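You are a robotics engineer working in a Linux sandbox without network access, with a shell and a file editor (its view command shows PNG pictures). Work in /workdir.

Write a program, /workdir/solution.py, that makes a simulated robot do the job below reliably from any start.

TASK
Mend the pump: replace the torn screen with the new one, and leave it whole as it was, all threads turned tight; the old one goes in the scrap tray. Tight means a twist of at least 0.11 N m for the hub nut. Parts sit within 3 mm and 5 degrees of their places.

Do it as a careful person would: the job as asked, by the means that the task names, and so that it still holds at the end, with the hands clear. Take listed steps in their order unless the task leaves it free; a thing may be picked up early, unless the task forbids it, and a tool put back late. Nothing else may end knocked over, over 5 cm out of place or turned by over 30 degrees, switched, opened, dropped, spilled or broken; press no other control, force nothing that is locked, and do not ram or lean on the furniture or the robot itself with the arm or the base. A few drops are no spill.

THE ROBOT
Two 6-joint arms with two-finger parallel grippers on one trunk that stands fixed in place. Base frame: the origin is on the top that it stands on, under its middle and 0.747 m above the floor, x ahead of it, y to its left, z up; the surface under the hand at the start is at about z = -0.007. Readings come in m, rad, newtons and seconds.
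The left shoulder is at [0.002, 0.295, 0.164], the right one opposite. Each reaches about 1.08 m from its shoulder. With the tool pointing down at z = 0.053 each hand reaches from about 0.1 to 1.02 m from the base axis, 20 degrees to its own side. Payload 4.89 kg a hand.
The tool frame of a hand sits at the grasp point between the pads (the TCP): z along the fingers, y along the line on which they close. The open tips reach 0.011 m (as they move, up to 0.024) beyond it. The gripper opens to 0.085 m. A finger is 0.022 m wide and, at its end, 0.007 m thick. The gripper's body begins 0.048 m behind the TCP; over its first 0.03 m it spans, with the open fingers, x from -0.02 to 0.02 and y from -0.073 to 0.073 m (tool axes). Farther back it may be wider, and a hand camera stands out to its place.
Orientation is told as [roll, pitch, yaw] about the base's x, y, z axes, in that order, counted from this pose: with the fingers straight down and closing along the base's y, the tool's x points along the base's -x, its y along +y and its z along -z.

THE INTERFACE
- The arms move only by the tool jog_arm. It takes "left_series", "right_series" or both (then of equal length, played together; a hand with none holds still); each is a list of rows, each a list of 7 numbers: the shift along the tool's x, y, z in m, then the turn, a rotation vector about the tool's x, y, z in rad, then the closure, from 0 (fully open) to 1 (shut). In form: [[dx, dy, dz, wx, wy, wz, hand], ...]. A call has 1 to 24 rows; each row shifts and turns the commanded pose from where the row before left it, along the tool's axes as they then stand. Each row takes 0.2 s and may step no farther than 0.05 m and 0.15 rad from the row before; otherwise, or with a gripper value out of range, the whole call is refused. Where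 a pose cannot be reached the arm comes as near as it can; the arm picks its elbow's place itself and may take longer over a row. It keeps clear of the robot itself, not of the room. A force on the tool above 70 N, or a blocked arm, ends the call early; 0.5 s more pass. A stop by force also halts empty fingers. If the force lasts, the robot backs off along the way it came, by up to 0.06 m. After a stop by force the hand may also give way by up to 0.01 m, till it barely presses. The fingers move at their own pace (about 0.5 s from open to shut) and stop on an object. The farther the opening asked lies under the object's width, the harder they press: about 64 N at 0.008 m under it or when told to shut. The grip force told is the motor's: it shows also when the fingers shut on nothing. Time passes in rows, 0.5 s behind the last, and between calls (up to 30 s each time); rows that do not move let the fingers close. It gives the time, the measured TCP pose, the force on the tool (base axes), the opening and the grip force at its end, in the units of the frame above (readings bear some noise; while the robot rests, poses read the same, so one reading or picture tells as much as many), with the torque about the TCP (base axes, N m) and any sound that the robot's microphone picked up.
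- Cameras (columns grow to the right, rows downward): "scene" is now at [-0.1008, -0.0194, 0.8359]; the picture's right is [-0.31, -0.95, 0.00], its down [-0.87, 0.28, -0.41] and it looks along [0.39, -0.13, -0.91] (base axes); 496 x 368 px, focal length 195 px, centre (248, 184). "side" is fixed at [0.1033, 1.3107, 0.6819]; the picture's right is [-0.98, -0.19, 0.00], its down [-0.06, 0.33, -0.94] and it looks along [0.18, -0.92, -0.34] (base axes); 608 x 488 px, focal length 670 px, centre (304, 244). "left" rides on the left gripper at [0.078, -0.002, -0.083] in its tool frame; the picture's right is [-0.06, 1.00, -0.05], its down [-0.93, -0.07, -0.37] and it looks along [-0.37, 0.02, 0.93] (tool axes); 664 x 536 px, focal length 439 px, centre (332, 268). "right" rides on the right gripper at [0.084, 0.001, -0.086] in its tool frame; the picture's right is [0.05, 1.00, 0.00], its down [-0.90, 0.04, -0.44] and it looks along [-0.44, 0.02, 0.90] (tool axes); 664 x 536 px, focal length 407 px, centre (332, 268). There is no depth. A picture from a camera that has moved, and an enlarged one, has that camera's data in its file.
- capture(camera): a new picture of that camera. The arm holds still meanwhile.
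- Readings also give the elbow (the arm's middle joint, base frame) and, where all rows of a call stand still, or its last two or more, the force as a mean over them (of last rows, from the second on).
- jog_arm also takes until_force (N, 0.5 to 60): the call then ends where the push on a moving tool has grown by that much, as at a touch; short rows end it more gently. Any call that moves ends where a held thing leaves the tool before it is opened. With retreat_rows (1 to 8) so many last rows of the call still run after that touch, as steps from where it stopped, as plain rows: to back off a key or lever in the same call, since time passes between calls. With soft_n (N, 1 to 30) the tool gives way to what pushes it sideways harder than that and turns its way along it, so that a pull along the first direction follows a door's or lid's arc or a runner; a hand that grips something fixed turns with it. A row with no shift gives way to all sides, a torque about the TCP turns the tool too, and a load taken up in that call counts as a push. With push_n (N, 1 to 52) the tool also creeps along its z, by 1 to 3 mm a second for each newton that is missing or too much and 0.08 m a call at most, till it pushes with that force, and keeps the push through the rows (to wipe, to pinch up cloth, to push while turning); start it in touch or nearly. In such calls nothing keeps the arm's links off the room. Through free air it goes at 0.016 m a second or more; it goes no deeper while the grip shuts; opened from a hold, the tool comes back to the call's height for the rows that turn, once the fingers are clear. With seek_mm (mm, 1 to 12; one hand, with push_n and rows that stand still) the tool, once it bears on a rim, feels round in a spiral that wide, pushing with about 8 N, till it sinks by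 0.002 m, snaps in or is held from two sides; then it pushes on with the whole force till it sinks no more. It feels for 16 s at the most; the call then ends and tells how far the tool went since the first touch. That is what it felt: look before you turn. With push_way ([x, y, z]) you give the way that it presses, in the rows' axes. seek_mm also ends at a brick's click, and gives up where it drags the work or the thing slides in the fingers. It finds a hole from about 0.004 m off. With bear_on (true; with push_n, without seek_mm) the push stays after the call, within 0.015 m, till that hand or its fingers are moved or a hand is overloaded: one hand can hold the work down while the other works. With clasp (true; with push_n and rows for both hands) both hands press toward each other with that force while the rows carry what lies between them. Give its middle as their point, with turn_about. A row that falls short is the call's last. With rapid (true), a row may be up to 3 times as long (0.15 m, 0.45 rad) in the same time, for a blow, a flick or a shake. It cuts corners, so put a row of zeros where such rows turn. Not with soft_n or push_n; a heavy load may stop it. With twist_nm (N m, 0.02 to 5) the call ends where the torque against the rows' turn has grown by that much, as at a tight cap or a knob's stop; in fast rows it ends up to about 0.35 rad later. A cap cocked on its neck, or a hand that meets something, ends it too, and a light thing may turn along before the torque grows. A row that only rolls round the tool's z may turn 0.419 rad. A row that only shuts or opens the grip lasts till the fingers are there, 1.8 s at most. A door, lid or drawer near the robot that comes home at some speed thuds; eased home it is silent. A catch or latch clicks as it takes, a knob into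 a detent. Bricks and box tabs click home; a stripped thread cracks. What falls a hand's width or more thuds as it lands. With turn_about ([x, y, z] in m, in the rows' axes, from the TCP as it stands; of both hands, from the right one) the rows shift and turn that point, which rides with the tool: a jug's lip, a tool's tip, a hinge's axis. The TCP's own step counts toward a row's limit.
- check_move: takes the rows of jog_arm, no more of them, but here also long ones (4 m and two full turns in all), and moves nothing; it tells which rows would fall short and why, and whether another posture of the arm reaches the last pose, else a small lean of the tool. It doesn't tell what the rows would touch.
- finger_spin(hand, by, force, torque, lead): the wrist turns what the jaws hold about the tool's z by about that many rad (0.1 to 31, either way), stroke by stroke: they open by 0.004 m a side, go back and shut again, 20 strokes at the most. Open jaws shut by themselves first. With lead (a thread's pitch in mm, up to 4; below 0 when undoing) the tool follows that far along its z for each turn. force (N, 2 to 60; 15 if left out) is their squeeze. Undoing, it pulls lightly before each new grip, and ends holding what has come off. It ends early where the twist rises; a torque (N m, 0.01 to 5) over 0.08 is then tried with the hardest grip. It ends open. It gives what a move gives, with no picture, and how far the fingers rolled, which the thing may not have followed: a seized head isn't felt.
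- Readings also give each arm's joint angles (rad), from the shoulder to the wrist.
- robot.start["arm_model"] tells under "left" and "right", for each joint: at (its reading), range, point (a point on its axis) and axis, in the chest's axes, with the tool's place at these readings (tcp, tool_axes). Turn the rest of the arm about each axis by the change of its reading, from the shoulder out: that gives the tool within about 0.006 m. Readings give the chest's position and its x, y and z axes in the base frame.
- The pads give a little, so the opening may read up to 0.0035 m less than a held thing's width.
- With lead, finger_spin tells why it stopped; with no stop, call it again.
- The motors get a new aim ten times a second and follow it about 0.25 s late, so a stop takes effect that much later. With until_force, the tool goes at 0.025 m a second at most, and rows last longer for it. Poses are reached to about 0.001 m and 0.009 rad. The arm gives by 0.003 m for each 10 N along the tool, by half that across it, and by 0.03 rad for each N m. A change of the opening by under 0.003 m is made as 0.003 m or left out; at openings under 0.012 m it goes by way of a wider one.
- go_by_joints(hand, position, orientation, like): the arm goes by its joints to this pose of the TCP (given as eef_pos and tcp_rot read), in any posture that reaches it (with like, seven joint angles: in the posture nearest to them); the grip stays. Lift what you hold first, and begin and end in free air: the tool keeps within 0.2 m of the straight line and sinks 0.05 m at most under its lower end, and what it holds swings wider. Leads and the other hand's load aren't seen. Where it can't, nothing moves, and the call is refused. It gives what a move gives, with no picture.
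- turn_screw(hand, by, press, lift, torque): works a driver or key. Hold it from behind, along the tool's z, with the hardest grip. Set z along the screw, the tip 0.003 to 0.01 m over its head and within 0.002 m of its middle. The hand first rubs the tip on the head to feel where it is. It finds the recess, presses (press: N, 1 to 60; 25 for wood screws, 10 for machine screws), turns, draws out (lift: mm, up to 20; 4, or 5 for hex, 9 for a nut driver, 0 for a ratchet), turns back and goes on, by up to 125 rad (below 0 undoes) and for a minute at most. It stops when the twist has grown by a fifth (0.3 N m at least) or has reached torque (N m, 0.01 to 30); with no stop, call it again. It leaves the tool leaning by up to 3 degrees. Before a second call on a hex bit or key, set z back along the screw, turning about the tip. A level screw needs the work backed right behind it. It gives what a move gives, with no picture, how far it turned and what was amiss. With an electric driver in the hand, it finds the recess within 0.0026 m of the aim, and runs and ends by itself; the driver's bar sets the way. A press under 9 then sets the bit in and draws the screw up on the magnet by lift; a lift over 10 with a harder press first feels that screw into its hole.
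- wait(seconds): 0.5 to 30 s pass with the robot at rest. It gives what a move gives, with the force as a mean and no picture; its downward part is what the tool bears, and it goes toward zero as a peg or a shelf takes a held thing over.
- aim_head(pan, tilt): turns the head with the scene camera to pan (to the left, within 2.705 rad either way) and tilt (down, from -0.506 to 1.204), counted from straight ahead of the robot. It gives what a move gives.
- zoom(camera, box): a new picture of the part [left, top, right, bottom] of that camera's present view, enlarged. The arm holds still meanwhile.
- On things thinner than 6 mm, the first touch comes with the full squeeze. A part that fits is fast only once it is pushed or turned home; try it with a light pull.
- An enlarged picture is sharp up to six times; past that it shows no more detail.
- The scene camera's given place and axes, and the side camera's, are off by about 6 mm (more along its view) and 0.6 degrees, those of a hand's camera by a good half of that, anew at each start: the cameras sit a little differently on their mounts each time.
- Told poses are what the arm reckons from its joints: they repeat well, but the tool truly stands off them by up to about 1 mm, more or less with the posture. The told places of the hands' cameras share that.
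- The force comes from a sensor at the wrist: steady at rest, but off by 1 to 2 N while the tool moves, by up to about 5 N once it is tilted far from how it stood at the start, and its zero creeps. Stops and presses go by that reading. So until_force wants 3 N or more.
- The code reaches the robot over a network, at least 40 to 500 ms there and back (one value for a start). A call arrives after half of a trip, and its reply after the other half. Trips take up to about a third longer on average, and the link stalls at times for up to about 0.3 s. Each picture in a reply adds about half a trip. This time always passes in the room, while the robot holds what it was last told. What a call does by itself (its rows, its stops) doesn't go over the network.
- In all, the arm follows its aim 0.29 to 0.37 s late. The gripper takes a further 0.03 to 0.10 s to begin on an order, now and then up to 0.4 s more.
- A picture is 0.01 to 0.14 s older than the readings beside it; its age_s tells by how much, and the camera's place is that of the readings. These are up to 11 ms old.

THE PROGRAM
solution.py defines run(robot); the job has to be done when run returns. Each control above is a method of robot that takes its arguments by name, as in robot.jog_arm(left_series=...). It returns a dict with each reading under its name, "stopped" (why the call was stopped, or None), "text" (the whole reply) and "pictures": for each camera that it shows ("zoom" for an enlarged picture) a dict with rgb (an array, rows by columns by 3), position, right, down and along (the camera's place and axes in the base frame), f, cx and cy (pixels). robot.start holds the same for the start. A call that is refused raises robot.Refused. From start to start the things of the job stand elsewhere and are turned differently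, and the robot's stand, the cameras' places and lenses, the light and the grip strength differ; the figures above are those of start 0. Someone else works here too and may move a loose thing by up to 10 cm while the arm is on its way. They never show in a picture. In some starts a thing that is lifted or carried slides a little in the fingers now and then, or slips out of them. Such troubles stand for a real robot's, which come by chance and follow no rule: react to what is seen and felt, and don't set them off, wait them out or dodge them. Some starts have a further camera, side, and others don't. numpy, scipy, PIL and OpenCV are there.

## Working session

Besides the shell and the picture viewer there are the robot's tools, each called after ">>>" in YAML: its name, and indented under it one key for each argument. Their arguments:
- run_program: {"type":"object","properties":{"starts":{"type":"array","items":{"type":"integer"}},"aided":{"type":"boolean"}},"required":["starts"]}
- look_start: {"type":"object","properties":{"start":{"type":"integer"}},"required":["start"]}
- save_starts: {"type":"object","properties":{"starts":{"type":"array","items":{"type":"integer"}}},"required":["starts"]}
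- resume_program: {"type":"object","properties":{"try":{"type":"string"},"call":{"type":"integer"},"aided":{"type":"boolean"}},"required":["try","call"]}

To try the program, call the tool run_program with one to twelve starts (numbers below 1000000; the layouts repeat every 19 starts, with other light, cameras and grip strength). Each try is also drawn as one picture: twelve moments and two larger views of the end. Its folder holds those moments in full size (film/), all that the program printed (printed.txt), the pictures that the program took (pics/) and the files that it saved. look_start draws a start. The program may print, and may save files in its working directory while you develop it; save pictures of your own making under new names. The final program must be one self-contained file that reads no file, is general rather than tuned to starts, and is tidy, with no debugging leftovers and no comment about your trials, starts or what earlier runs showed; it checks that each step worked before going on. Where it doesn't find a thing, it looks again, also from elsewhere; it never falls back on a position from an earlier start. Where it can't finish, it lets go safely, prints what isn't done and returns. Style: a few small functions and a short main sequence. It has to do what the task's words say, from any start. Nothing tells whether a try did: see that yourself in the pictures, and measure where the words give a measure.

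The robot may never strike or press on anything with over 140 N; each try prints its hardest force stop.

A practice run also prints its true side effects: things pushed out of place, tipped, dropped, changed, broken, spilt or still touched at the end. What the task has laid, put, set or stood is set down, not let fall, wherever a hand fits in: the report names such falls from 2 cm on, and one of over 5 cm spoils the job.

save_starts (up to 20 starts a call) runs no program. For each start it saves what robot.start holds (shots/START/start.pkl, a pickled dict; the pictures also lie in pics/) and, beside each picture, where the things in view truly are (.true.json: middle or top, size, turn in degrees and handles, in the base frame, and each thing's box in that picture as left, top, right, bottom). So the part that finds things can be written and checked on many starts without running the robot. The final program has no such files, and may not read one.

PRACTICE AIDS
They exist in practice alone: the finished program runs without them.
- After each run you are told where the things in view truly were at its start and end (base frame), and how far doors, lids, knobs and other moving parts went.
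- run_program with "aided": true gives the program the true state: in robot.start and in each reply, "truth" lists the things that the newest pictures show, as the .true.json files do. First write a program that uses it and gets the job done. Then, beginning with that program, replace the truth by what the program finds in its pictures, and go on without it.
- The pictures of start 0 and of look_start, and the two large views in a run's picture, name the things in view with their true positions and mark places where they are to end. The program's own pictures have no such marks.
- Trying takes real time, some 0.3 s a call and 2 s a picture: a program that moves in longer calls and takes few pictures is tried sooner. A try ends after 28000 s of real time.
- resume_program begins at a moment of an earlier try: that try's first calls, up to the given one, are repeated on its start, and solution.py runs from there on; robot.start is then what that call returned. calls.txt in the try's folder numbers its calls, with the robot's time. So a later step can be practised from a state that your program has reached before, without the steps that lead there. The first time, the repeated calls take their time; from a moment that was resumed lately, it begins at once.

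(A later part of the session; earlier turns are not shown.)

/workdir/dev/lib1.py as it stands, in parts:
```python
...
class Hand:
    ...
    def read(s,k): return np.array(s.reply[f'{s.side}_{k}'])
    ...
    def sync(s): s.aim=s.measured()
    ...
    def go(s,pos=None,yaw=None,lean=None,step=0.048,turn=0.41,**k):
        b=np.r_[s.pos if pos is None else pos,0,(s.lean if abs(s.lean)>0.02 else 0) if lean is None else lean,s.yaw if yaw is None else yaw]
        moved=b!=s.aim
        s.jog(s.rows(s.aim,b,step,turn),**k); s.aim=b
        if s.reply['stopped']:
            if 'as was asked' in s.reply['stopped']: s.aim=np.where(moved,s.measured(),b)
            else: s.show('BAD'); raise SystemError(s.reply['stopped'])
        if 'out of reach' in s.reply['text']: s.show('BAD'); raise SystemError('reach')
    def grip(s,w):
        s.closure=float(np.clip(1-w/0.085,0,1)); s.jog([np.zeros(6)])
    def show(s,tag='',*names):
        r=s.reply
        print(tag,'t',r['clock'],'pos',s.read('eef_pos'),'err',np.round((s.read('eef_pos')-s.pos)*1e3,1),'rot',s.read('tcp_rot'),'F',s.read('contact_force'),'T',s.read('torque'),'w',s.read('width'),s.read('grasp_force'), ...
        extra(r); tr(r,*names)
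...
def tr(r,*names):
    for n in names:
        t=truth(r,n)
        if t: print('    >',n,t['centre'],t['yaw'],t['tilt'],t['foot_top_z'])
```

```bash
cd /workdir; cat dev/lib1.py > solution.py; cat >> solution.py <<'E'
def run(robot):
    h=Hand(robot,'right')
    c=np.array([0.2944,-0.1206])
    y1=0.55+2.7
    h.go(yaw=y1)
    for off in (0.003,0.002,0.0015,0.001,0.0):
        h.go([c[0]+off,c[1],0.178]); h.sync(); h.go([c[0]+off,c[1],0.176]); h.show('above')
        h.go([c[0]+off,c[1],0.15],step=0.002,until_force=4); h.show('off %g'%off,'hub nut')
    for i in range(6):
        z=h.read('eef_pos')[2]
        h.go([*c,z-0.003]); h.show('press'); h.go(yaw=y1-7*np.pi/4); h.show('stroke','hub nut')
        z=h.read('eef_pos')[2]
        h.go([*c,z]); h.grip(0.042); h.go(yaw=y1); h.grip(0.0)
    for i in range(3):
        z=h.read('eef_pos')[2]
        h.go([*c,z-0.001]); h.go(yaw=y1-7*np.pi/4,turn=0.15,twist_nm=0.1); h.show('stroke','hub nut','spray arm')
        if h.reply['stopped']: break
        h.grip(0.042); h.go(yaw=y1); h.grip(0.0)
    for i in range(14):
        if h.yaw<y1-5.4:
            h.grip(0.042); h.go(yaw=h.yaw+np.pi); h.grip(0.0)
        h.go(yaw=h.yaw-0.06); h.show('tight','hub nut')
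    tr(h.reply,'spray arm','pump housing')
E
```

```text
(no output)
```

>>> resume_program:
  try: "012_start0"
  call: 218
  aided: true

```text
start 0: the program crashed; ended at 419 s after 54 calls; force stops 0; side effects: wash pump is still touched; picture: runs/013_start0/film.png
truly, at the start (base frame, m): pump housing middle [0.295, -0.122, 0.07], turned -169.0 degrees; new screen middle [0.256, -0.363, 0.001], turned 129.0 degrees; filter guard middle [0.295, -0.121, 0.078], turned -169.0 degrees; bearing ring middle [0.295, -0.121, 0.094], turned -169.0 degrees; spray arm middle [0.295, -0.121, 0.11], turned -169.0 degrees; hub nut middle [0.295, -0.121, 0.128], turned -169.0 degrees; spindle cap middle [0.295, -0.121, 0.148], turned -169.0 degrees; torn screen middle [0.295, -0.121, 0.06], turned -169.0 degrees; scrap tray top [0.231, 0.128, -0.003], turned -84.0 degrees; leaflet middle [0.563, -0.075, 0.128], turned -73.0 degrees; cereal box middle [0.381, -0.657, 0.133], turned -99.0 degrees
truly, at the end (base frame, m): pump housing middle [0.295, -0.122, 0.07], turned -169.0 degrees; new screen middle [0.294, -0.12, 0.06], turned 164.0 degrees; filter guard middle [0.295, -0.12, 0.078], turned -159.0 degrees; spray arm middle [0.295, -0.12, 0.11], turned -169.0 degrees; hub nut middle [0.294, -0.121, 0.134], turned 176.0 degrees; spindle cap middle [0.38, -0.26, 0.003], turned -168.0 degrees; torn screen middle [0.232, 0.13, 0.005], turned -148.0 degrees; scrap tray top [0.231, 0.128, -0.003], turned -84.0 degrees; leaflet middle [0.563, -0.075, 0.128], turned -73.0 degrees; scrap tray middle [0.231, 0.128, 0.005], turned -84.0 degrees
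, -0.121, 0.136] -10.0 0 [0.129, 0.143]
press t 371.5 pos [ 0.2948 -0.1205  0.1673] err [0.4 0.1 3. ] rot [ 0.000e+00 -3.000e-03 -3.036e+00] F [-2.6 -0.8  7.7] T [-0.09 -0.06 -0.04] w 0.0073 63.7 
stroke t 375.0 pos [ 0.2946 -0.12    0.1667] err [0.2 0.6 2.4] rot [ 2.000e-03  2.000e-03 -2.243e+00] F [-1.2 -0.8  4.7] T [ 0.   -0.04  0.24] w 0.0073 63.8 
    > hub nut [0.294, -0.121, 0.135] -128.0 0 [0.128, 0.142]
press t 383.1 pos [ 0.2945 -0.1205  0.167 ] err [0.1 0.1 3. ] rot [ 0.     0.    -3.033] F [-3.7 -6.4  8.2] T [ 0.12 -0.07 -0.02] w 0.0073 63.4 
stroke t 386.7 pos [ 0.2951 -0.1195  0.1663] err [0.7 1.1 2.3] rot [ 0.     0.006 -2.239] F [0.7 2.2 4.1] T [-0.04 -0.08  0.2 ] w 0.0073 63.6 
    > hub nut [0.294, -0.121, 0.135] 109.0 0 [0.128, 0.142]
press t 394.6 pos [ 0.2946 -0.1204  0.1664] err [0.2 0.2 3. ] rot [-3.000e-03 -1.000e-03 -3.035e+00] F [-3.3 -5.4  8.3] T [-0.09 -0.08 -0.04] w 0.0073 63.6 
stroke t 398.1 pos [ 0.2949 -0.1197  0.1654] err [0.5 0.9 2. ] rot [ 0.     0.003 -2.241] F [0.2 0.8 4.5] T [-0.01 -0.12  0.22] w 0.0073 63.0 
    > hub nut [0.294, -0.121, 0.134] -36.0 0 [0.127, 0.141]
press t 406.0 pos [ 0.2946 -0.1204  0.1659] err [0.2 0.2 3. ] rot [ 0.000e+00 -3.000e-03 -3.037e+00] F [-3.2 -5.8  8.6] T [-0.03 -0.04  0.01] w 0.0073 63.3 
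stroke t 409.6 pos [ 0.295  -0.1197  0.1653] err [0.6 0.9 2.4] rot [-0.004  0.004 -2.241] F [-0.4  0.9  5.3] T [-0.07 -0.09  0.22] w 0.0073 63.4 
    > hub nut [0.294, -0.121, 0.134] 175.0 0 [0.127, 0.141]
BAD t 418.6 pos [ 0.2946 -0.1206  0.1659] err [0.2 0.  0.9] rot [2.0e-03 0.0e+00 3.1e+00] F [-0.9 -0.4 -0.5] T [ 0.05 -0.08 -0.16] w 0.0067 64.0 stopped in row 3 (right hand): the torque grew by the amount asked; the commanded pose is now the measured one
Traceback (most recent call last):
  File "solution.py", line 73, in run
    h.go([*c,z-0.001]); h.go(yaw=y1-7*np.pi/4,turn=0.15,twist_nm=0.1); h.show('stroke','hub nut','spray arm')
                        ~~~~^^^^^^^^^^^^^^^^^^^^^^^^^^^^^^^^^^^^^^^^^
  File "solution.py", line 39, in go
    else: s.show('BAD'); raise SystemError(s.reply['stopped'])
                         ^^^^^^^^^^^^^^^^^^^^^^^^^^^^^^^^^^^^^
SystemError: stopped in row 3 (right hand): the torque grew by the amount asked; the commanded pose is now the measured one
```

```bash
cd /workdir; d=$(ls -d runs/* | tail -1); echo $d; cat $d/printed.txt | tr -s ' ' | sed 's/stopped in row//; s/the force on the tool.*//' | cut -c1-210| head -75; tail -1 $d/calls.txt
```

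```text
runs/013_start0
above t 331.4 pos [ 0.2975 -0.1208 0.1754] err [ 0.1 -0.2 -0.6] rot [ 2.000e-03 0.000e+00 -3.032e+00] F [-0.5 0. -1.1] T [-0.01 -0.07 0.01] w 0.0297 63.3 
off 0.003 t 333.1 pos [ 0.2976 -0.1208 0.1701] err [ 0.2 -0.2 0. ] rot [ 2.000e-03 0.000e+00 -3.032e+00] F [-0.7 -0.1 -0.4] T [ 0.03 -0.14 0. ] w 0.0297 64.0  6 (right hand): 
 > hub nut [0.298, -0.121, 0.154] 119.0 1 [0.147, 0.161]
above t 335.0 pos [ 0.2964 -0.1205 0.1759] err [ 0. 0.1 -0.1] rot [-7.000e-03 3.000e-03 -3.032e+00] F [-0.8 0.1 -0.6] T [-0.02 -0.13 0. ] w 0.0297 63.8 
off 0.002 t 336.7 pos [ 0.2962 -0.1206 0.1701] err [-0.2 0. 0. ] rot [-7.000e-03 3.000e-03 -3.032e+00] F [-0.8 -0.4 0.6] T [ 0.07 -0.16 0.01] w 0.0297 63.8  6 (right hand): 
 > hub nut [0.297, -0.121, 0.154] 119.0 1 [0.147, 0.161]
above t 338.6 pos [ 0.2962 -0.1206 0.1758] err [ 0.3 0. -0.2] rot [ 2.000e-03 0.000e+00 -3.031e+00] F [-0.4 -0.4 -0.4] T [ 0.06 -0.07 0. ] w 0.0297 63.7 
off 0.0015 t 340.3 pos [ 0.2964 -0.1205 0.17 ] err [0.5 0.1 0. ] rot [ 2.000e-03 0.000e+00 -3.031e+00] F [-0.5 -0.4 0.7] T [ 0.07 -0.1 0. ] w 0.0297 63.9  6 (right hand): 
 > hub nut [0.297, -0.12, 0.154] 119.0 1 [0.147, 0.161]
above t 342.2 pos [ 0.2963 -0.1204 0.176 ] err [0.9 0.2 0. ] rot [ 2.000e-03 0.000e+00 -3.031e+00] F [-1. -0.2 -0.3] T [ 0.02 -0.15 0. ] w 0.0297 64.2 
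off 0.001 t 343.9 pos [ 0.2965 -0.1202 0.1702] err [1.1 0.4 0. ] rot [ 2.000e-03 0.000e+00 -3.031e+00] F [-0.1 -0.2 0.2] T [ 0.05 -0.03 0. ] w 0.0297 63.7  6 (right hand): 
 > hub nut [0.297, -0.12, 0.154] 119.0 1 [0.147, 0.161]
above t 345.8 pos [ 0.2943 -0.1197 0.176 ] err [-0.1 0.9 0. ] rot [ 2.000e-03 0.000e+00 -3.031e+00] F [-0.4 0. 0.1] T [ 0. -0.08 0. ] w 0.0297 63.5 
off 0 t 347.6 pos [ 0.2942 -0.1198 0.1694] err [-0.2 0.8 0. ] rot [ 2.000e-03 -2.000e-03 -3.031e+00] F [-0.8 -0.3 0.6] T [-0.03 -0.1 0.01] w 0.0297 63.9  6 (right hand): 
 > hub nut [0.295, -0.12, 0.153] 119.0 1 [0.146, 0.161]
press t 348.5 pos [ 0.2943 -0.1201 0.1662] err [-0.1 0.5 -0.2] rot [ 2.000e-03 -2.000e-03 -3.031e+00] F [-1.2 0. -0.4] T [-0.06 -0.11 0. ] w 0.0297 63.5 
stroke t 352.1 pos [ 0.2946 -0.1206 0.1667] err [0.2 0. 0.3] rot [ 0. 0. -2.25] F [-1.9 -3. -0.1] T [-0.09 -0.05 0. ] w 0.0297 64.1 
 > hub nut [0.295, -0.12, 0.15] 164.0 1 [0.143, 0.158]
press t 360.0 pos [ 0.2945 -0.1204 0.1675] err [0.1 0.2 3. ] rot [-1.000e-03 -3.000e-03 -3.038e+00] F [-3.5 -5.1 8.2] T [-0.06 0. -0.04] w 0.0073 63.5 
stroke t 363.6 pos [ 0.2949 -0.1198 0.167 ] err [0.5 0.8 2.5] rot [-2.000e-03 3.000e-03 -2.239e+00] F [-0.3 0.4 5. ] T [ 0. -0.07 0.23] w 0.0073 63.4 
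 > hub nut [0.294, -0.121, 0.136] -10.0 0 [0.129, 0.143]
press t 371.5 pos [ 0.2948 -0.1205 0.1673] err [0.4 0.1 3. ] rot [ 0.000e+00 -3.000e-03 -3.036e+00] F [-2.6 -0.8 7.7] T [-0.09 -0.06 -0.04] w 0.0073 63.7 
stroke t 375.0 pos [ 0.2946 -0.12 0.1667] err [0.2 0.6 2.4] rot [ 2.000e-03 2.000e-03 -2.243e+00] F [-1.2 -0.8 4.7] T [ 0. -0.04 0.24] w 0.0073 63.8 
 > hub nut [0.294, -0.121, 0.135] -128.0 0 [0.128, 0.142]
press t 383.1 pos [ 0.2945 -0.1205 0.167 ] err [0.1 0.1 3. ] rot [ 0. 0. -3.033] F [-3.7 -6.4 8.2] T [ 0.12 -0.07 -0.02] w 0.0073 63.4 
stroke t 386.7 pos [ 0.2951 -0.1195 0.1663] err [0.7 1.1 2.3] rot [ 0. 0.006 -2.239] F [0.7 2.2 4.1] T [-0.04 -0.08 0.2 ] w 0.0073 63.6 
 > hub nut [0.294, -0.121, 0.135] 109.0 0 [0.128, 0.142]
press t 394.6 pos [ 0.2946 -0.1204 0.1664] err [0.2 0.2 3. ] rot [-3.000e-03 -1.000e-03 -3.035e+00] F [-3.3 -5.4 8.3] T [-0.09 -0.08 -0.04] w 0.0073 63.6 
stroke t 398.1 pos [ 0.2949 -0.1197 0.1654] err [0.5 0.9 2. ] rot [ 0. 0.003 -2.241] F [0.2 0.8 4.5] T [-0.01 -0.12 0.22] w 0.0073 63.0 
 > hub nut [0.294, -0.121, 0.134] -36.0 0 [0.127, 0.141]
press t 406.0 pos [ 0.2946 -0.1204 0.1659] err [0.2 0.2 3. ] rot [ 0.000e+00 -3.000e-03 -3.037e+00] F [-3.2 -5.8 8.6] T [-0.03 -0.04 0.01] w 0.0073 63.3 
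stroke t 409.6 pos [ 0.295 -0.1197 0.1653] err [0.6 0.9 2.4] rot [-0.004 0.004 -2.241] F [-0.4 0.9 5.3] T [-0.07 -0.09 0.22] w 0.0073 63.4 
 > hub nut [0.294, -0.121, 0.134] 175.0 0 [0.127, 0.141]
BAD t 418.6 pos [ 0.2946 -0.1206 0.1659] err [0.2 0. 0.9] rot [2.0e-03 0.0e+00 3.1e+00] F [-0.9 -0.4 -0.5] T [ 0.05 -0.08 -0.16] w 0.0067 64.0  3 (right hand): the torque grew by the amount asked; the commanded
Traceback (most recent call last):
 File "solution.py", line 73, in run
 h.go([*c,z-0.001]); h.go(yaw=y1-7*np.pi/4,turn=0.15,twist_nm=0.1); h.show('stroke','hub nut','spray arm')
 ~~~~^^^^^^^^^^^^^^^^^^^^^^^^^^^^^^^^^^^^^^^^^
 File "solution.py", line 39, in go
 else: s.show('BAD'); raise SystemError(s.reply['stopped'])
 ^^^^^^^^^^^^^^^^^^^^^^^^^^^^^^^^^^^^^
SystemError:  3 (right hand): the torque grew by the amount asked; the commanded pose is now the measured one
272 418.6 s jog_arm
```

```bash
cd /workdir && ls && cat dev/lib1.py && echo ------- && cat dev/exp_reasm.py && echo ------- && tail -80 solution.py && ls runs
```

```text
dev
m.png
m_scene0.png
m_scene1.png
pics
runs
shots
solution.py
start0
tab.py
import numpy as np, pickle, time
from scipy.spatial.transform import Rotation
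DOWN=np.diag([-1.,1,-1])
UP=np.array([0,0,1.])
def attitude(rpy): return Rotation.from_euler('xyz',rpy).as_matrix()@DOWN
class Hand:
    def __init__(s,robot,side):
        s.robot,s.side,s.reply=robot,side,robot.start
        s.base=np.array(robot.start['arm_model'][side]['point'][0][:2]) if 'arm_model' in robot.start else np.array([0.06,0.42 if side=='left' else -0.42])
        s.closure=1.0 if s.read('grasp_force')>5 else float(np.clip(1-s.read('width')/0.085,0,1))
        s.sync()
    def read(s,k): return np.array(s.reply[f'{s.side}_{k}'])
    def measured(s):
        pose=np.r_[s.read('eef_pos'),s.read('tcp_rot')]
        head=s.read('joint angles')[0]*(1 if s.side=='right' else -1)
        pose[5]=head+(pose[5]-head+np.pi)%(2*np.pi)-np.pi
        return pose
    def sync(s): s.aim=s.measured()
    pos=property(lambda s:s.aim[:3]); yaw=property(lambda s:s.aim[5]); lean=property(lambda s:s.aim[4])
    def jog(s,rows,**k):
        for i in range(0,len(rows),24):
            s.reply=s.robot.jog_arm(**{s.side+'_series':[[*map(float,r),s.closure] for r in rows[i:i+24]]},**k)
            if s.reply['stopped']: break
    def rows(s,a,b,step=0.048,turn=0.41):
        d=b-a
        roll=not d[:5].any() and not a[3:5].any()
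        n=int(max(np.linalg.norm(d[:3])/step,np.linalg.norm(d[3:])/(turn if roll else min(turn,0.143))))+1
        rows=[]
        for i in range(n):
            A,B=attitude((a+d*i/n)[3:]),attitude((a+d*(i+1)/n)[3:])
            rows.append(np.round(np.r_[A.T@d[:3]/n,Rotation.from_matrix(A.T@B).as_rotvec()],9))
        return rows
    def go(s,pos=None,yaw=None,lean=None,step=0.048,turn=0.41,**k):
        b=np.r_[s.pos if pos is None else pos,0,(s.lean if abs(s.lean)>0.02 else 0) if lean is None else lean,s.yaw if yaw is None else yaw]
        moved=b!=s.aim
        s.jog(s.rows(s.aim,b,step,turn),**k); s.aim=b
        if s.reply['stopped']:
            if 'as was asked' in s.reply['stopped']: s.aim=np.where(moved,s.measured(),b)
            else: s.show('BAD'); raise SystemError(s.reply['stopped'])
        if 'out of reach' in s.reply['text']: s.show('BAD'); raise SystemError('reach')
    def grip(s,w):
        s.closure=float(np.clip(1-w/0.085,0,1)); s.jog([np.zeros(6)])
    def show(s,tag='',*names):
        r=s.reply
        print(tag,'t',r['clock'],'pos',s.read('eef_pos'),'err',np.round((s.read('eef_pos')-s.pos)*1e3,1),'rot',s.read('tcp_rot'),'F',s.read('contact_force'),'T',s.read('torque'),'w',s.read('width'),s.read('grasp_force'),r['stopped'] or '')
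        extra(r); tr(r,*names)
def truth(r,name):
    for t in r['truth']:
        if t['name']==name: return t
def extra(r):
    for l in r['text'].split('\n'):
        k=l.replace('left','right')
        if not any(k.startswith(x) for x in ('right_mean','right joints allow','right_eef','right_tcp','right_joint ','right_elbow','chest','head','clock','right_width','right_grasp','right_torque','right_contact','stopped in')): print('    |',l)
def tr(r,*names):
    for n in names:
        t=truth(r,n)
        if t: print('    >',n,t['centre'],t['yaw'],t['tilt'],t['foot_top_z'])
-------
import numpy as np, pickle, time
from scipy.spatial.transform import Rotation
DOWN=np.diag([-1.,1,-1])
UP=np.array([0,0,1.])
def attitude(rpy): return Rotation.from_euler('xyz',rpy).as_matrix()@DOWN
class Hand:
    def __init__(s,robot,side):
        s.robot,s.side,s.reply=robot,side,robot.start
        s.base=np.array(robot.start['arm_model'][side]['point'][0][:2]) if 'arm_model' in robot.start else np.array([0.06,0.42 if side=='left' else -0.42])
        s.closure=1.0 if s.read('grasp_force')>5 else float(np.clip(1-s.read('width')/0.085,0,1))
        s.sync()
    def read(s,k): return np.array(s.reply[f'{s.side}_{k}'])
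    def measured(s):
        pose=np.r_[s.read('eef_pos'),s.read('tcp_rot')]
        head=s.read('joint angles')[0]*(1 if s.side=='right' else -1)
        pose[5]=head+(pose[5]-head+np.pi)%(2*np.pi)-np.pi
        return pose
    def sync(s): s.aim=s.measured()
    pos=property(lambda s:s.aim[:3]); yaw=property(lambda s:s.aim[5]); lean=property(lambda s:s.aim[4])
    def jog(s,rows,**k):
        for i in range(0,len(rows),24):
            s.reply=s.robot.jog_arm(**{s.side+'_series':[[*map(float,r),s.closure] for r in rows[i:i+24]]},**k)
            if s.reply['stopped']: break
    def rows(s,a,b,step=0.048,turn=0.41):
        d=b-a
        roll=not d[:5].any() and not a[3:5].any()
        n=int(max(np.linalg.norm(d[:3])/step,np.linalg.norm(d[3:])/(turn if roll else min(turn,0.143))))+1
        rows=[]
        for i in range(n):
            A,B=attitude((a+d*i/n)[3:]),attitude((a+d*(i+1)/n)[3:])
            rows.append(np.round(np.r_[A.T@d[:3]/n,Rotation.from_matrix(A.T@B).as_rotvec()],9))
        return rows
    def go(s,pos=None,yaw=None,lean=None,step=0.048,turn=0.41,**k):
        b=np.r_[s.pos if pos is None else pos,0,(s.lean if abs(s.lean)>0.02 else 0) if lean is None else lean,s.yaw if yaw is None else yaw]
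        moved=b!=s.aim
        s.jog(s.rows(s.aim,b,step,turn),**k); s.aim=b
        if s.reply['stopped']:
            if 'as was asked' in s.reply['stopped']: s.aim=np.where(moved,s.measured(),b)
            else: s.show('BAD'); raise SystemError(s.reply['stopped'])
        if 'out of reach' in s.reply['text']: s.show('BAD'); raise SystemError('reach')
    def grip(s,w):
        s.closure=float(np.clip(1-w/0.085,0,1)); s.jog([np.zeros(6)])
    def show(s,tag='',*names):
        r=s.reply
        print(tag,'t',r['clock'],'pos',s.read('eef_pos'),'err',np.round((s.read('eef_pos')-s.pos)*1e3,1),'rot',s.read('tcp_rot'),'F',s.read('contact_force'),'T',s.read('torque'),'w',s.read('width'),s.read('grasp_force'),r['stopped'] or '')
        extra(r); tr(r,*names)
def truth(r,name):
    for t in r['truth']:
        if t['name']==name: return t
def extra(r):
    for l in r['text'].split('\n'):
        k=l.replace('left','right')
        if not any(k.startswith(x) for x in ('right_mean','right joints allow','right_eef','right_tcp','right_joint ','right_elbow','chest','head','clock','right_width','right_grasp','right_torque','right_contact','stopped in')): print('    |',l)
def tr(r,*names):
    for n in names:
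        t=truth(r,n)
        if t: print('    >',n,t['centre'],t['yaw'],t['tilt'],t['foot_top_z'])
def run(robot):
    h=Hand(robot,'right'); h.closure=0.3
    c=np.array([0.2944,-0.1206]); T=-0.007
    def snap(): robot.capture(camera='right')
    def tcp(xy,z,yaw,lean):
        off=0.006 if lean else 0
        return np.array([xy[0]+off*np.cos(yaw),xy[1]+off*np.sin(yaw),z+0.0237*np.cos(lean)+0.011*np.sin(lean)])
    def take(name,xy,z,yaw,lean,w):
        h.go(tcp(xy,0.18,yaw,lean),yaw,lean); h.grip(w); snap()
        if z<0.03: h.go(tcp(xy,0.04,yaw,lean)); snap()
        h.go(tcp(xy,z,yaw,lean),step=0.01,until_force=6); h.show('at',name)
        h.grip(0); h.show('grip',name); snap()
        h.go(tcp(xy,0.18,yaw,lean),step=0.02); h.show('lift',name,'pump housing')
    def put(name,xy,z,yaw,lean,w):
        h.go(tcp(xy,0.18,yaw,lean),yaw,lean)
        if z<0.03: h.go(tcp(xy,0.04,yaw,lean))
        else: h.go(tcp(xy,0.16,yaw,lean))
        snap()
        h.go(tcp(xy,z-0.002,yaw,lean),step=0.01,until_force=8); h.show('down',name,'pump housing')
        h.grip(w); h.show('open',name)
        h.go(tcp(xy,0.18,yaw,lean),step=0.03); h.show('up',name)
    take('torn screen',c,0.051+0.0055,0.9,0.55,0.05)
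    put('torn screen',(0.231,0.128),-0.003+0.0055,1.2,0.55,0.05)
    take('new screen',(0.256,-0.363),T+0.0055,0.28,0.55,0.05)
    put('new screen',c,0.051+0.0055,0.9,0.55,0.05)
    take('filter guard',(0.5072,-0.4072),T+0.008,0.0,0.55,0.055)
    put('filter guard',c,0.068+0.008,0.0,0.55,0.055)
    take('bearing ring',(0.1293,-0.0298),T+0.0015,0.0,0,0.05)
    put('bearing ring',c,0.0875+0.0015,0.0,0,0.05)
    take('spray arm',(0.318,-0.4806),T+0.0015,np.radians(18),0,0.065)
    put('spray arm',c,0.101+0.0015,np.radians(11),0,0.065)
    take('hub nut',(0.1495,-0.113),T+0.0015,np.radians(-63+22.5+45),0,0.05)
    h.go(tcp(c,0.18,0,0),0.0,0); h.show('over')
-------
import numpy as np, pickle, time
from scipy.spatial.transform import Rotation
DOWN=np.diag([-1.,1,-1])
UP=np.array([0,0,1.])
def attitude(rpy): return Rotation.from_euler('xyz',rpy).as_matrix()@DOWN
class Hand:
    def __init__(s,robot,side):
        s.robot,s.side,s.reply=robot,side,robot.start
        s.base=np.array(robot.start['arm_model'][side]['point'][0][:2]) if 'arm_model' in robot.start else np.array([0.06,0.42 if side=='left' else -0.42])
        s.closure=1.0 if s.read('grasp_force')>5 else float(np.clip(1-s.read('width')/0.085,0,1))
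        s.sync()
    def read(s,k): return np.array(s.reply[f'{s.side}_{k}'])
    def measured(s):
        pose=np.r_[s.read('eef_pos'),s.read('tcp_rot')]
        head=s.read('joint angles')[0]*(1 if s.side=='right' else -1)
        pose[5]=head+(pose[5]-head+np.pi)%(2*np.pi)-np.pi
        return pose
    def sync(s): s.aim=s.measured()
    pos=property(lambda s:s.aim[:3]); yaw=property(lambda s:s.aim[5]); lean=property(lambda s:s.aim[4])
    def jog(s,rows,**k):
        for i in range(0,len(rows),24):
            s.reply=s.robot.jog_arm(**{s.side+'_series':[[*map(float,r),s.closure] for r in rows[i:i+24]]},**k)
            if s.reply['stopped']: break
    def rows(s,a,b,step=0.048,turn=0.41):
        d=b-a
        roll=not d[:5].any() and not a[3:5].any()
        n=int(max(np.linalg.norm(d[:3])/step,np.linalg.norm(d[3:])/(turn if roll else min(turn,0.143))))+1
        rows=[]
        for i in range(n):
            A,B=attitude((a+d*i/n)[3:]),attitude((a+d*(i+1)/n)[3:])
            rows.append(np.round(np.r_[A.T@d[:3]/n,Rotation.from_matrix(A.T@B).as_rotvec()],9))
        return rows
    def go(s,pos=None,yaw=None,lean=None,step=0.048,turn=0.41,**k):
        b=np.r_[s.pos if pos is None else pos,0,(s.lean if abs(s.lean)>0.02 else 0) if lean is None else lean,s.yaw if yaw is None else yaw]
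        moved=b!=s.aim
        s.jog(s.rows(s.aim,b,step,turn),**k); s.aim=b
        if s.reply['stopped']:
            if 'as was asked' in s.reply['stopped']: s.aim=np.where(moved,s.measured(),b)
            else: s.show('BAD'); raise SystemError(s.reply['stopped'])
        if 'out of reach' in s.reply['text']: s.show('BAD'); raise SystemError('reach')
    def grip(s,w):
        s.closure=float(np.clip(1-w/0.085,0,1)); s.jog([np.zeros(6)])
    def show(s,tag='',*names):
        r=s.reply
        print(tag,'t',r['clock'],'pos',s.read('eef_pos'),'err',np.round((s.read('eef_pos')-s.pos)*1e3,1),'rot',s.read('tcp_rot'),'F',s.read('contact_force'),'T',s.read('torque'),'w',s.read('width'),s.read('grasp_force'),r['stopped'] or '')
        extra(r); tr(r,*names)
def truth(r,name):
    for t in r['truth']:
        if t['name']==name: return t
def extra(r):
    for l in r['text'].split('\n'):
        k=l.replace('left','right')
        if not any(k.startswith(x) for x in ('right_mean','right joints allow','right_eef','right_tcp','right_joint ','right_elbow','chest','head','clock','right_width','right_grasp','right_torque','right_contact','stopped in')): print('    |',l)
def tr(r,*names):
    for n in names:
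        t=truth(r,n)
        if t: print('    >',n,t['centre'],t['yaw'],t['tilt'],t['foot_top_z'])
def run(robot):
    h=Hand(robot,'right')
    c=np.array([0.2944,-0.1206])
    y1=0.55+2.7
    h.go(yaw=y1)
    for off in (0.003,0.002,0.0015,0.001,0.0):
        h.go([c[0]+off,c[1],0.178]); h.sync(); h.go([c[0]+off,c[1],0.176]); h.show('above')
        h.go([c[0]+off,c[1],0.15],step=0.002,until_force=4); h.show('off %g'%off,'hub nut')
    for i in range(6):
        z=h.read('eef_pos')[2]
        h.go([*c,z-0.003]); h.show('press'); h.go(yaw=y1-7*np.pi/4); h.show('stroke','hub nut')
        z=h.read('eef_pos')[2]
        h.go([*c,z]); h.grip(0.042); h.go(yaw=y1); h.grip(0.0)
    for i in range(3):
        z=h.read('eef_pos')[2]
        h.go([*c,z-0.001]); h.go(yaw=y1-7*np.pi/4,turn=0.15,twist_nm=0.1); h.show('stroke','hub nut','spray arm')
        if h.reply['stopped']: break
        h.grip(0.042); h.go(yaw=y1); h.grip(0.0)
    for i in range(14):
        if h.yaw<y1-5.4:
            h.grip(0.042); h.go(yaw=h.yaw+np.pi); h.grip(0.0)
        h.go(yaw=h.yaw-0.06); h.show('tight','hub nut')
    tr(h.reply,'spray arm','pump housing')
002_start0
003_start0
004_start0
007_start4
008_start0
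009_start0
010_start0
011_start0
012_start0
013_start0
```

```bash
cd /workdir && cat tab.py && python tab.py | head -60 && cat dev/top.py dev/mont.py && nproc
```

```text
import json,pickle,sys,glob,numpy as np
for s in sorted(range(59),key=lambda s:(s%19,s)):
    T={}
    for f in glob.glob(f'shots/{s}/pics/*.true.json'):
        for t in json.load(open(f))['things']: T[t['name']]=t
    P=lambda t:tuple(round(x,2) for x in t.get('centre',t.get('top'))[:2])
    h=T['pump housing'];n=T.get('new screen');tr=T.get('scrap tray')
    print(s,'P',P(h),h['size'][2],h['yaw'],T['spray arm']['yaw']-h['yaw'],'S',n and (P(n),n['tilt']),'T',tr and P(tr),'L',P(T['leaflet']) if 'leaflet' in T else None,*[(k.split()[0],*P(t),t['size'][2]) for k,t in T.items() if k not in('filter guard','bearing ring','torn screen','spindle cap','pump housing','new screen','scrap tray','spray arm','hub nut','leaflet')])
0 P (0.29, -0.12) 0.154 -169.0 0.0 S ((0.26, -0.36), 0) T (0.23, 0.13) L (0.56, -0.07) ('cereal', 0.38, -0.66, 0.28)
19 P (0.29, -0.12) 0.154 -169.0 0.0 S ((0.26, -0.36), 0) T (0.23, 0.13) L (0.56, -0.07) ('cereal', 0.38, -0.66, 0.28)
38 P (0.29, -0.12) 0.154 -169.0 0.0 S ((0.26, -0.36), 0) T (0.23, 0.13) L (0.56, -0.07) ('cereal', 0.38, -0.66, 0.28)
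57 P (0.29, -0.12) 0.154 -169.0 0.0 S ((0.26, -0.36), 0) T (0.23, 0.13) L (0.56, -0.07) ('cereal', 0.38, -0.66, 0.28)
1 P (0.28, 0.0) 0.172 128.0 0.0 S ((0.2, -0.28), 0) T (0.12, 0.19) L None ('honey', 0.38, -0.26, 0.095)
20 P (0.28, 0.0) 0.172 128.0 0.0 S ((0.2, -0.28), 0) T (0.12, 0.19) L None ('honey', 0.38, -0.26, 0.095)
39 P (0.28, 0.0) 0.172 128.0 0.0 S ((0.2, -0.28), 0) T (0.12, 0.19) L None ('honey', 0.38, -0.26, 0.095)
58 P (0.28, 0.0) 0.172 128.0 0.0 S ((0.2, -0.28), 0) T (0.12, 0.19) L None ('honey', 0.38, -0.26, 0.095)
2 P (0.31, 0.1) 0.159 -83.0 0.0 S ((0.24, -0.11), 0) T (0.31, 0.38) L (0.59, 0.24)
21 P (0.31, 0.1) 0.159 -83.0 0.0 S ((0.24, -0.11), 0) T (0.31, 0.38) L (0.59, 0.24)
40 P (0.31, 0.1) 0.159 -83.0 0.0 S None T (0.31, 0.38) L (0.59, 0.24)
3 P (0.18, 0.17) 0.151 -76.0 0.0 S ((0.34, 0.41), 0) T (0.33, -0.03) L (0.63, 0.36)
22 P (0.18, 0.17) 0.151 -76.0 0.0 S ((0.34, 0.41), 0) T (0.33, -0.03) L (0.63, 0.36)
41 P (0.18, 0.17) 0.151 -76.0 0.0 S ((0.34, 0.41), 0) T (0.33, -0.03) L None
4 P (0.19, 0.06) 0.172 -74.0 0.0 S ((0.08, 0.26), 0) T (0.27, -0.13) L (0.53, 0.2)
23 P (0.19, 0.06) 0.172 -74.0 0.0 S ((0.08, 0.26), 0) T (0.27, -0.13) L (0.53, 0.2) ('soda', 0.54, -0.26, 0.122)
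42 P (0.19, 0.06) 0.172 -74.0 0.0 S ((0.08, 0.26), 0) T (0.27, -0.13) L (0.53, 0.2) ('soda', 0.54, -0.26, 0.122)
5 P (0.29, 0.06) 0.155 -82.0 0.0 S ((0.26, 0.29), 0) T (0.18, -0.21) L (0.53, 0.04) ('soda', 0.56, 0.42, 0.122) ('honey', 0.32, 0.48, 0.095) ('instant', 0.39, -0.46, 0.1)
24 P (0.29, 0.06) 0.155 -82.0 0.0 S ((0.26, 0.29), 0) T (0.18, -0.21) L (0.53, 0.04) ('soda', 0.56, 0.42, 0.122) ('honey', 0.32, 0.48, 0.095)
43 P (0.29, 0.06) 0.155 -82.0 0.0 S ((0.26, 0.29), 0) T (0.18, -0.21) L (0.53, 0.04) ('soda', 0.56, 0.42, 0.122) ('instant', 0.39, -0.46, 0.1) ('honey', 0.32, 0.48, 0.095)
6 P (0.15, 0.1) 0.151 -89.0 0.0 S ((0.32, 0.33), 0) T (0.25, -0.12) L (0.56, 0.14)
25 P (0.15, 0.1) 0.151 -89.0 0.0 S ((0.32, 0.33), 0) T (0.25, -0.12) L (0.56, 0.14)
44 P (0.15, 0.1) 0.151 -89.0 0.0 S ((0.32, 0.33), 0) T (0.25, -0.12) L (0.56, 0.14)
7 P (0.23, 0.15) 0.171 -100.0 0.0 S ((0.33, 0.37), 0) T (0.23, -0.07) L (0.61, 0.23) ('ketchup', 0.46, -0.08, 0.19)
26 P (0.23, 0.15) 0.171 -100.0 0.0 S ((0.33, 0.37), 0) T (0.23, -0.07) L (0.61, 0.23) ('ketchup', 0.46, -0.08, 0.19)
45 P (0.23, 0.15) 0.171 -100.0 0.0 S ((0.33, 0.37), 0) T (0.23, -0.07) L (0.61, 0.23) ('ketchup', 0.46, -0.08, 0.19)
8 P (0.42, 0.08) 0.174 -127.0 0.0 S ((0.25, 0.35), 0) T (0.29, -0.15) L (0.68, 0.16) ('paper', 0.47, 0.38, 0.279)
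27 P (0.42, 0.08) 0.174 -127.0 0.0 S ((0.25, 0.35), 0) T (0.29, -0.15) L (0.68, 0.16) ('paper', 0.47, 0.38, 0.279)
46 P (0.42, 0.08) 0.174 -127.0 0.0 S ((0.25, 0.35), 0) T (0.29, -0.15) L (0.68, 0.16) ('paper', 0.47, 0.38, 0.279)
9 P (0.26, -0.12) 0.174 -96.0 0.0 S ((0.27, -0.34), 0) T (0.21, 0.14) L (0.55, -0.12) ('instant', 0.59, -0.46, 0.1)
28 P (0.26, -0.12) 0.174 -96.0 0.0 S ((0.27, -0.34), 0) T (0.21, 0.14) L (0.55, -0.12) ('instant', 0.59, -0.46, 0.1)
47 P (0.26, -0.12) 0.174 -96.0 0.0 S ((0.27, -0.34), 0) T (0.21, 0.14) L (0.55, -0.12) ('instant', 0.59, -0.46, 0.1)
10 P (0.34, 0.18) 0.173 -78.0 0.0 S ((0.39, 0.4), 0) T (0.24, -0.05) L (0.61, 0.19) ('chickpeas', 0.43, -0.25, 0.11)
29 P (0.34, 0.18) 0.173 -78.0 0.0 S ((0.39, 0.4), 0) T (0.24, -0.05) L (0.61, 0.19) ('chickpeas', 0.43, -0.25, 0.11)
48 P (0.34, 0.18) 0.173 -78.0 0.0 S ((0.39, 0.4), 0) T (0.24, -0.05) L (0.61, 0.19) ('chickpeas', 0.43, -0.25, 0.11)
11 P (0.39, 0.15) 0.174 -81.0 0.0 S ((0.11, 0.22), 0) T (0.28, -0.11) L (0.65, 0.25) ('toilet', 0.6, -0.12, 0.1) ('applesauce', 0.48, 0.57, 0.14)
30 P (0.39, 0.15) 0.174 -81.0 0.0 S ((0.11, 0.22), 0) T (0.28, -0.11) L (0.65, 0.25) ('applesauce', 0.48, 0.57, 0.14) ('toilet', 0.6, -0.12, 0.1)
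49 P (0.39, 0.15) 0.174 -81.0 0.0 S ((0.11, 0.22), 0) T (0.28, -0.11) L (0.65, 0.25) ('applesauce', 0.48, 0.57, 0.14) ('toilet', 0.6, -0.12, 0.1)
12 P (0.29, 0.03) 0.164 -106.0 0.0 S ((0.38, 0.31), 0) T (0.21, -0.15) L (0.58, 0.09) ('applesauce', 0.44, -0.24, 0.14) ('cereal', 0.41, -0.49, 0.28)
31 P (0.29, 0.03) 0.164 -106.0 0.0 S ((0.38, 0.31), 0) T (0.21, -0.15) L (0.58, 0.09) ('applesauce', 0.44, -0.24, 0.14) ('cereal', 0.41, -0.49, 0.28)
50 P (0.29, 0.03) 0.164 -106.0 0.0 S ((0.38, 0.31), 0) T (0.21, -0.15) L (0.58, 0.09) ('applesauce', 0.44, -0.24, 0.14) ('cereal', 0.41, -0.49, 0.28)
13 P (0.28, -0.13) 0.157 -44.0 0.0 S ((0.24, -0.36), 0) T (0.26, 0.18) L (0.51, -0.1) ('ketchup', 0.67, 0.24, 0.19)
32 P (0.28, -0.13) 0.157 -44.0 0.0 S ((0.24, -0.36), 0) T (0.26, 0.18) L (0.51, -0.1) ('ketchup', 0.67, 0.24, 0.19)
51 P (0.28, -0.13) 0.157 -44.0 0.0 S ((0.24, -0.36), 0) T (0.26, 0.18) L (0.51, -0.1) ('ketchup', 0.67, 0.24, 0.19)
14 P (0.28, 0.15) 0.158 -92.0 0.0 S ((0.29, 0.4), 0) T (0.23, -0.14) L (0.53, 0.28) ('water', 0.47, -0.07, 0.2)
33 P (0.28, 0.15) 0.158 -92.0 0.0 S ((0.29, 0.4), 0) T (0.23, -0.14) L (0.53, 0.28) ('water', 0.47, -0.07, 0.2)
52 P (0.28, 0.15) 0.158 -92.0 0.0 S ((0.29, 0.4), 0) T (0.23, -0.14) L (0.53, 0.28) ('water', 0.47, -0.07, 0.2)
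15 P (0.32, -0.1) 0.173 -63.0 0.0 S ((0.3, -0.34), 0) T (0.24, 0.16) L (0.57, -0.12)
34 P (0.32, -0.1) 0.173 -63.0 0.0 S ((0.3, -0.34), 0) T (0.24, 0.16) L (0.57, -0.12) ('instant', 0.47, 0.35, 0.1)
53 P (0.32, -0.1) 0.173 -63.0 0.0 S ((0.3, -0.34), 0) T (0.24, 0.16) L (0.57, -0.12)
16 P (0.24, 0.11) 0.164 -161.0 0.0 S ((0.29, 0.38), 0) T (0.29, -0.16) L (0.58, 0.17) ('instant', 0.51, 0.56, 0.1)
35 P (0.24, 0.11) 0.164 -161.0 0.0 S ((0.29, 0.38), 0) T (0.29, -0.16) L (0.58, 0.17)
54 P (0.24, 0.11) 0.164 -161.0 0.0 S ((0.29, 0.38), 0) T (0.29, -0.16) L (0.58, 0.17) ('instant', 0.51, 0.56, 0.1)
17 P (0.37, 0.11) 0.171 -117.0 0.0 S ((0.23, -0.1), 0) T (0.26, 0.41) L (0.59, 0.1) ('soda', 0.57, 0.46, 0.122)
36 P (0.37, 0.11) 0.171 -117.0 0.0 S ((0.23, -0.1), 0) T (0.26, 0.41) L (0.59, 0.1) ('soda', 0.57, 0.46, 0.122)
55 P (0.37, 0.11) 0.171 -117.0 0.0 S ((0.23, -0.1), 0) T (0.26, 0.41) L (0.59, 0.1) ('soda', 0.57, 0.46, 0.122)
18 P (0.25, 0.06) 0.153 -75.0 0.0 S ((0.19, 0.27), 0) T (0.26, -0.18) L (0.56, 0.19)
37 P (0.25, 0.06) 0.153 -75.0 0.0 S ((0.19, 0.27), 0) T None L (0.56, 0.19)
56 P (0.25, 0.06) 0.153 -75.0 0.0 S ((0.19, 0.27), 0) T (0.26, -0.18) L (0.56, 0.19)
import pickle,numpy as np,cv2
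def top(p,z,res=0.005):
    xs=np.arange(1.0,-0.9,-res); ys=np.arange(1.1,-1.3,-res)
    X,Y=np.meshgrid(xs,ys,indexing='ij'); d=np.stack([X,Y,np.full_like(X,z)],-1)-p['position']
    w=d@p['along']; u=p['cx']+p['f']*(d@p['right'])/w; v=p['cy']+p['f']*(d@p['down'])/w
    im=cv2.remap(p['rgb'],u.astype('f4'),v.astype('f4'),1)
    for g in np.arange(-1.2,1.2,0.2):
        c=(255,255,0) if abs(g)<1e-6 else (255,0,255)
        i=int(round((1.0-g)/res)); j=int(round((1.1-g)/res))
        if 0<=i<len(xs): im[i,::3]=c
        if 0<=j<len(ys): im[::3,j]=c
    return im
rows=[]
for z in (-0.005,-0.747):
    r=[]
    for s in (4,7,14,1):
        S=pickle.load(open(f'shots/{s}/start.pkl','rb')); r.append(top(S['pictures']['scene'],z))
    rows.append(np.hstack(r))
r=[]
for s in (13,9,5,16):
    S=pickle.load(open(f'shots/{s}/start.pkl','rb')); r.append(top(S['pictures']['scene'],-0.005))
rows.append(np.hstack(r))
cv2.imwrite('m.png',np.vstack(rows)[...,::-1])
import sys
from PIL import Image
out=sys.argv[1]; cols=int(sys.argv[2]); sc=float(sys.argv[3]); ims=[Image.open(f).convert('RGB') for f in sys.argv[4:]]
ims=[i.resize((int(i.width*sc),int(i.height*sc))) for i in ims]
w=max(i.width for i in ims);h=max(i.height for i in ims)
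W=Image.new('RGB',(w*cols,h*((len(ims)+cols-1)//cols)))
for k,i in enumerate(ims): W.paste(i,((k%cols)*w,(k//cols)*h))
W.save(out)
2
```

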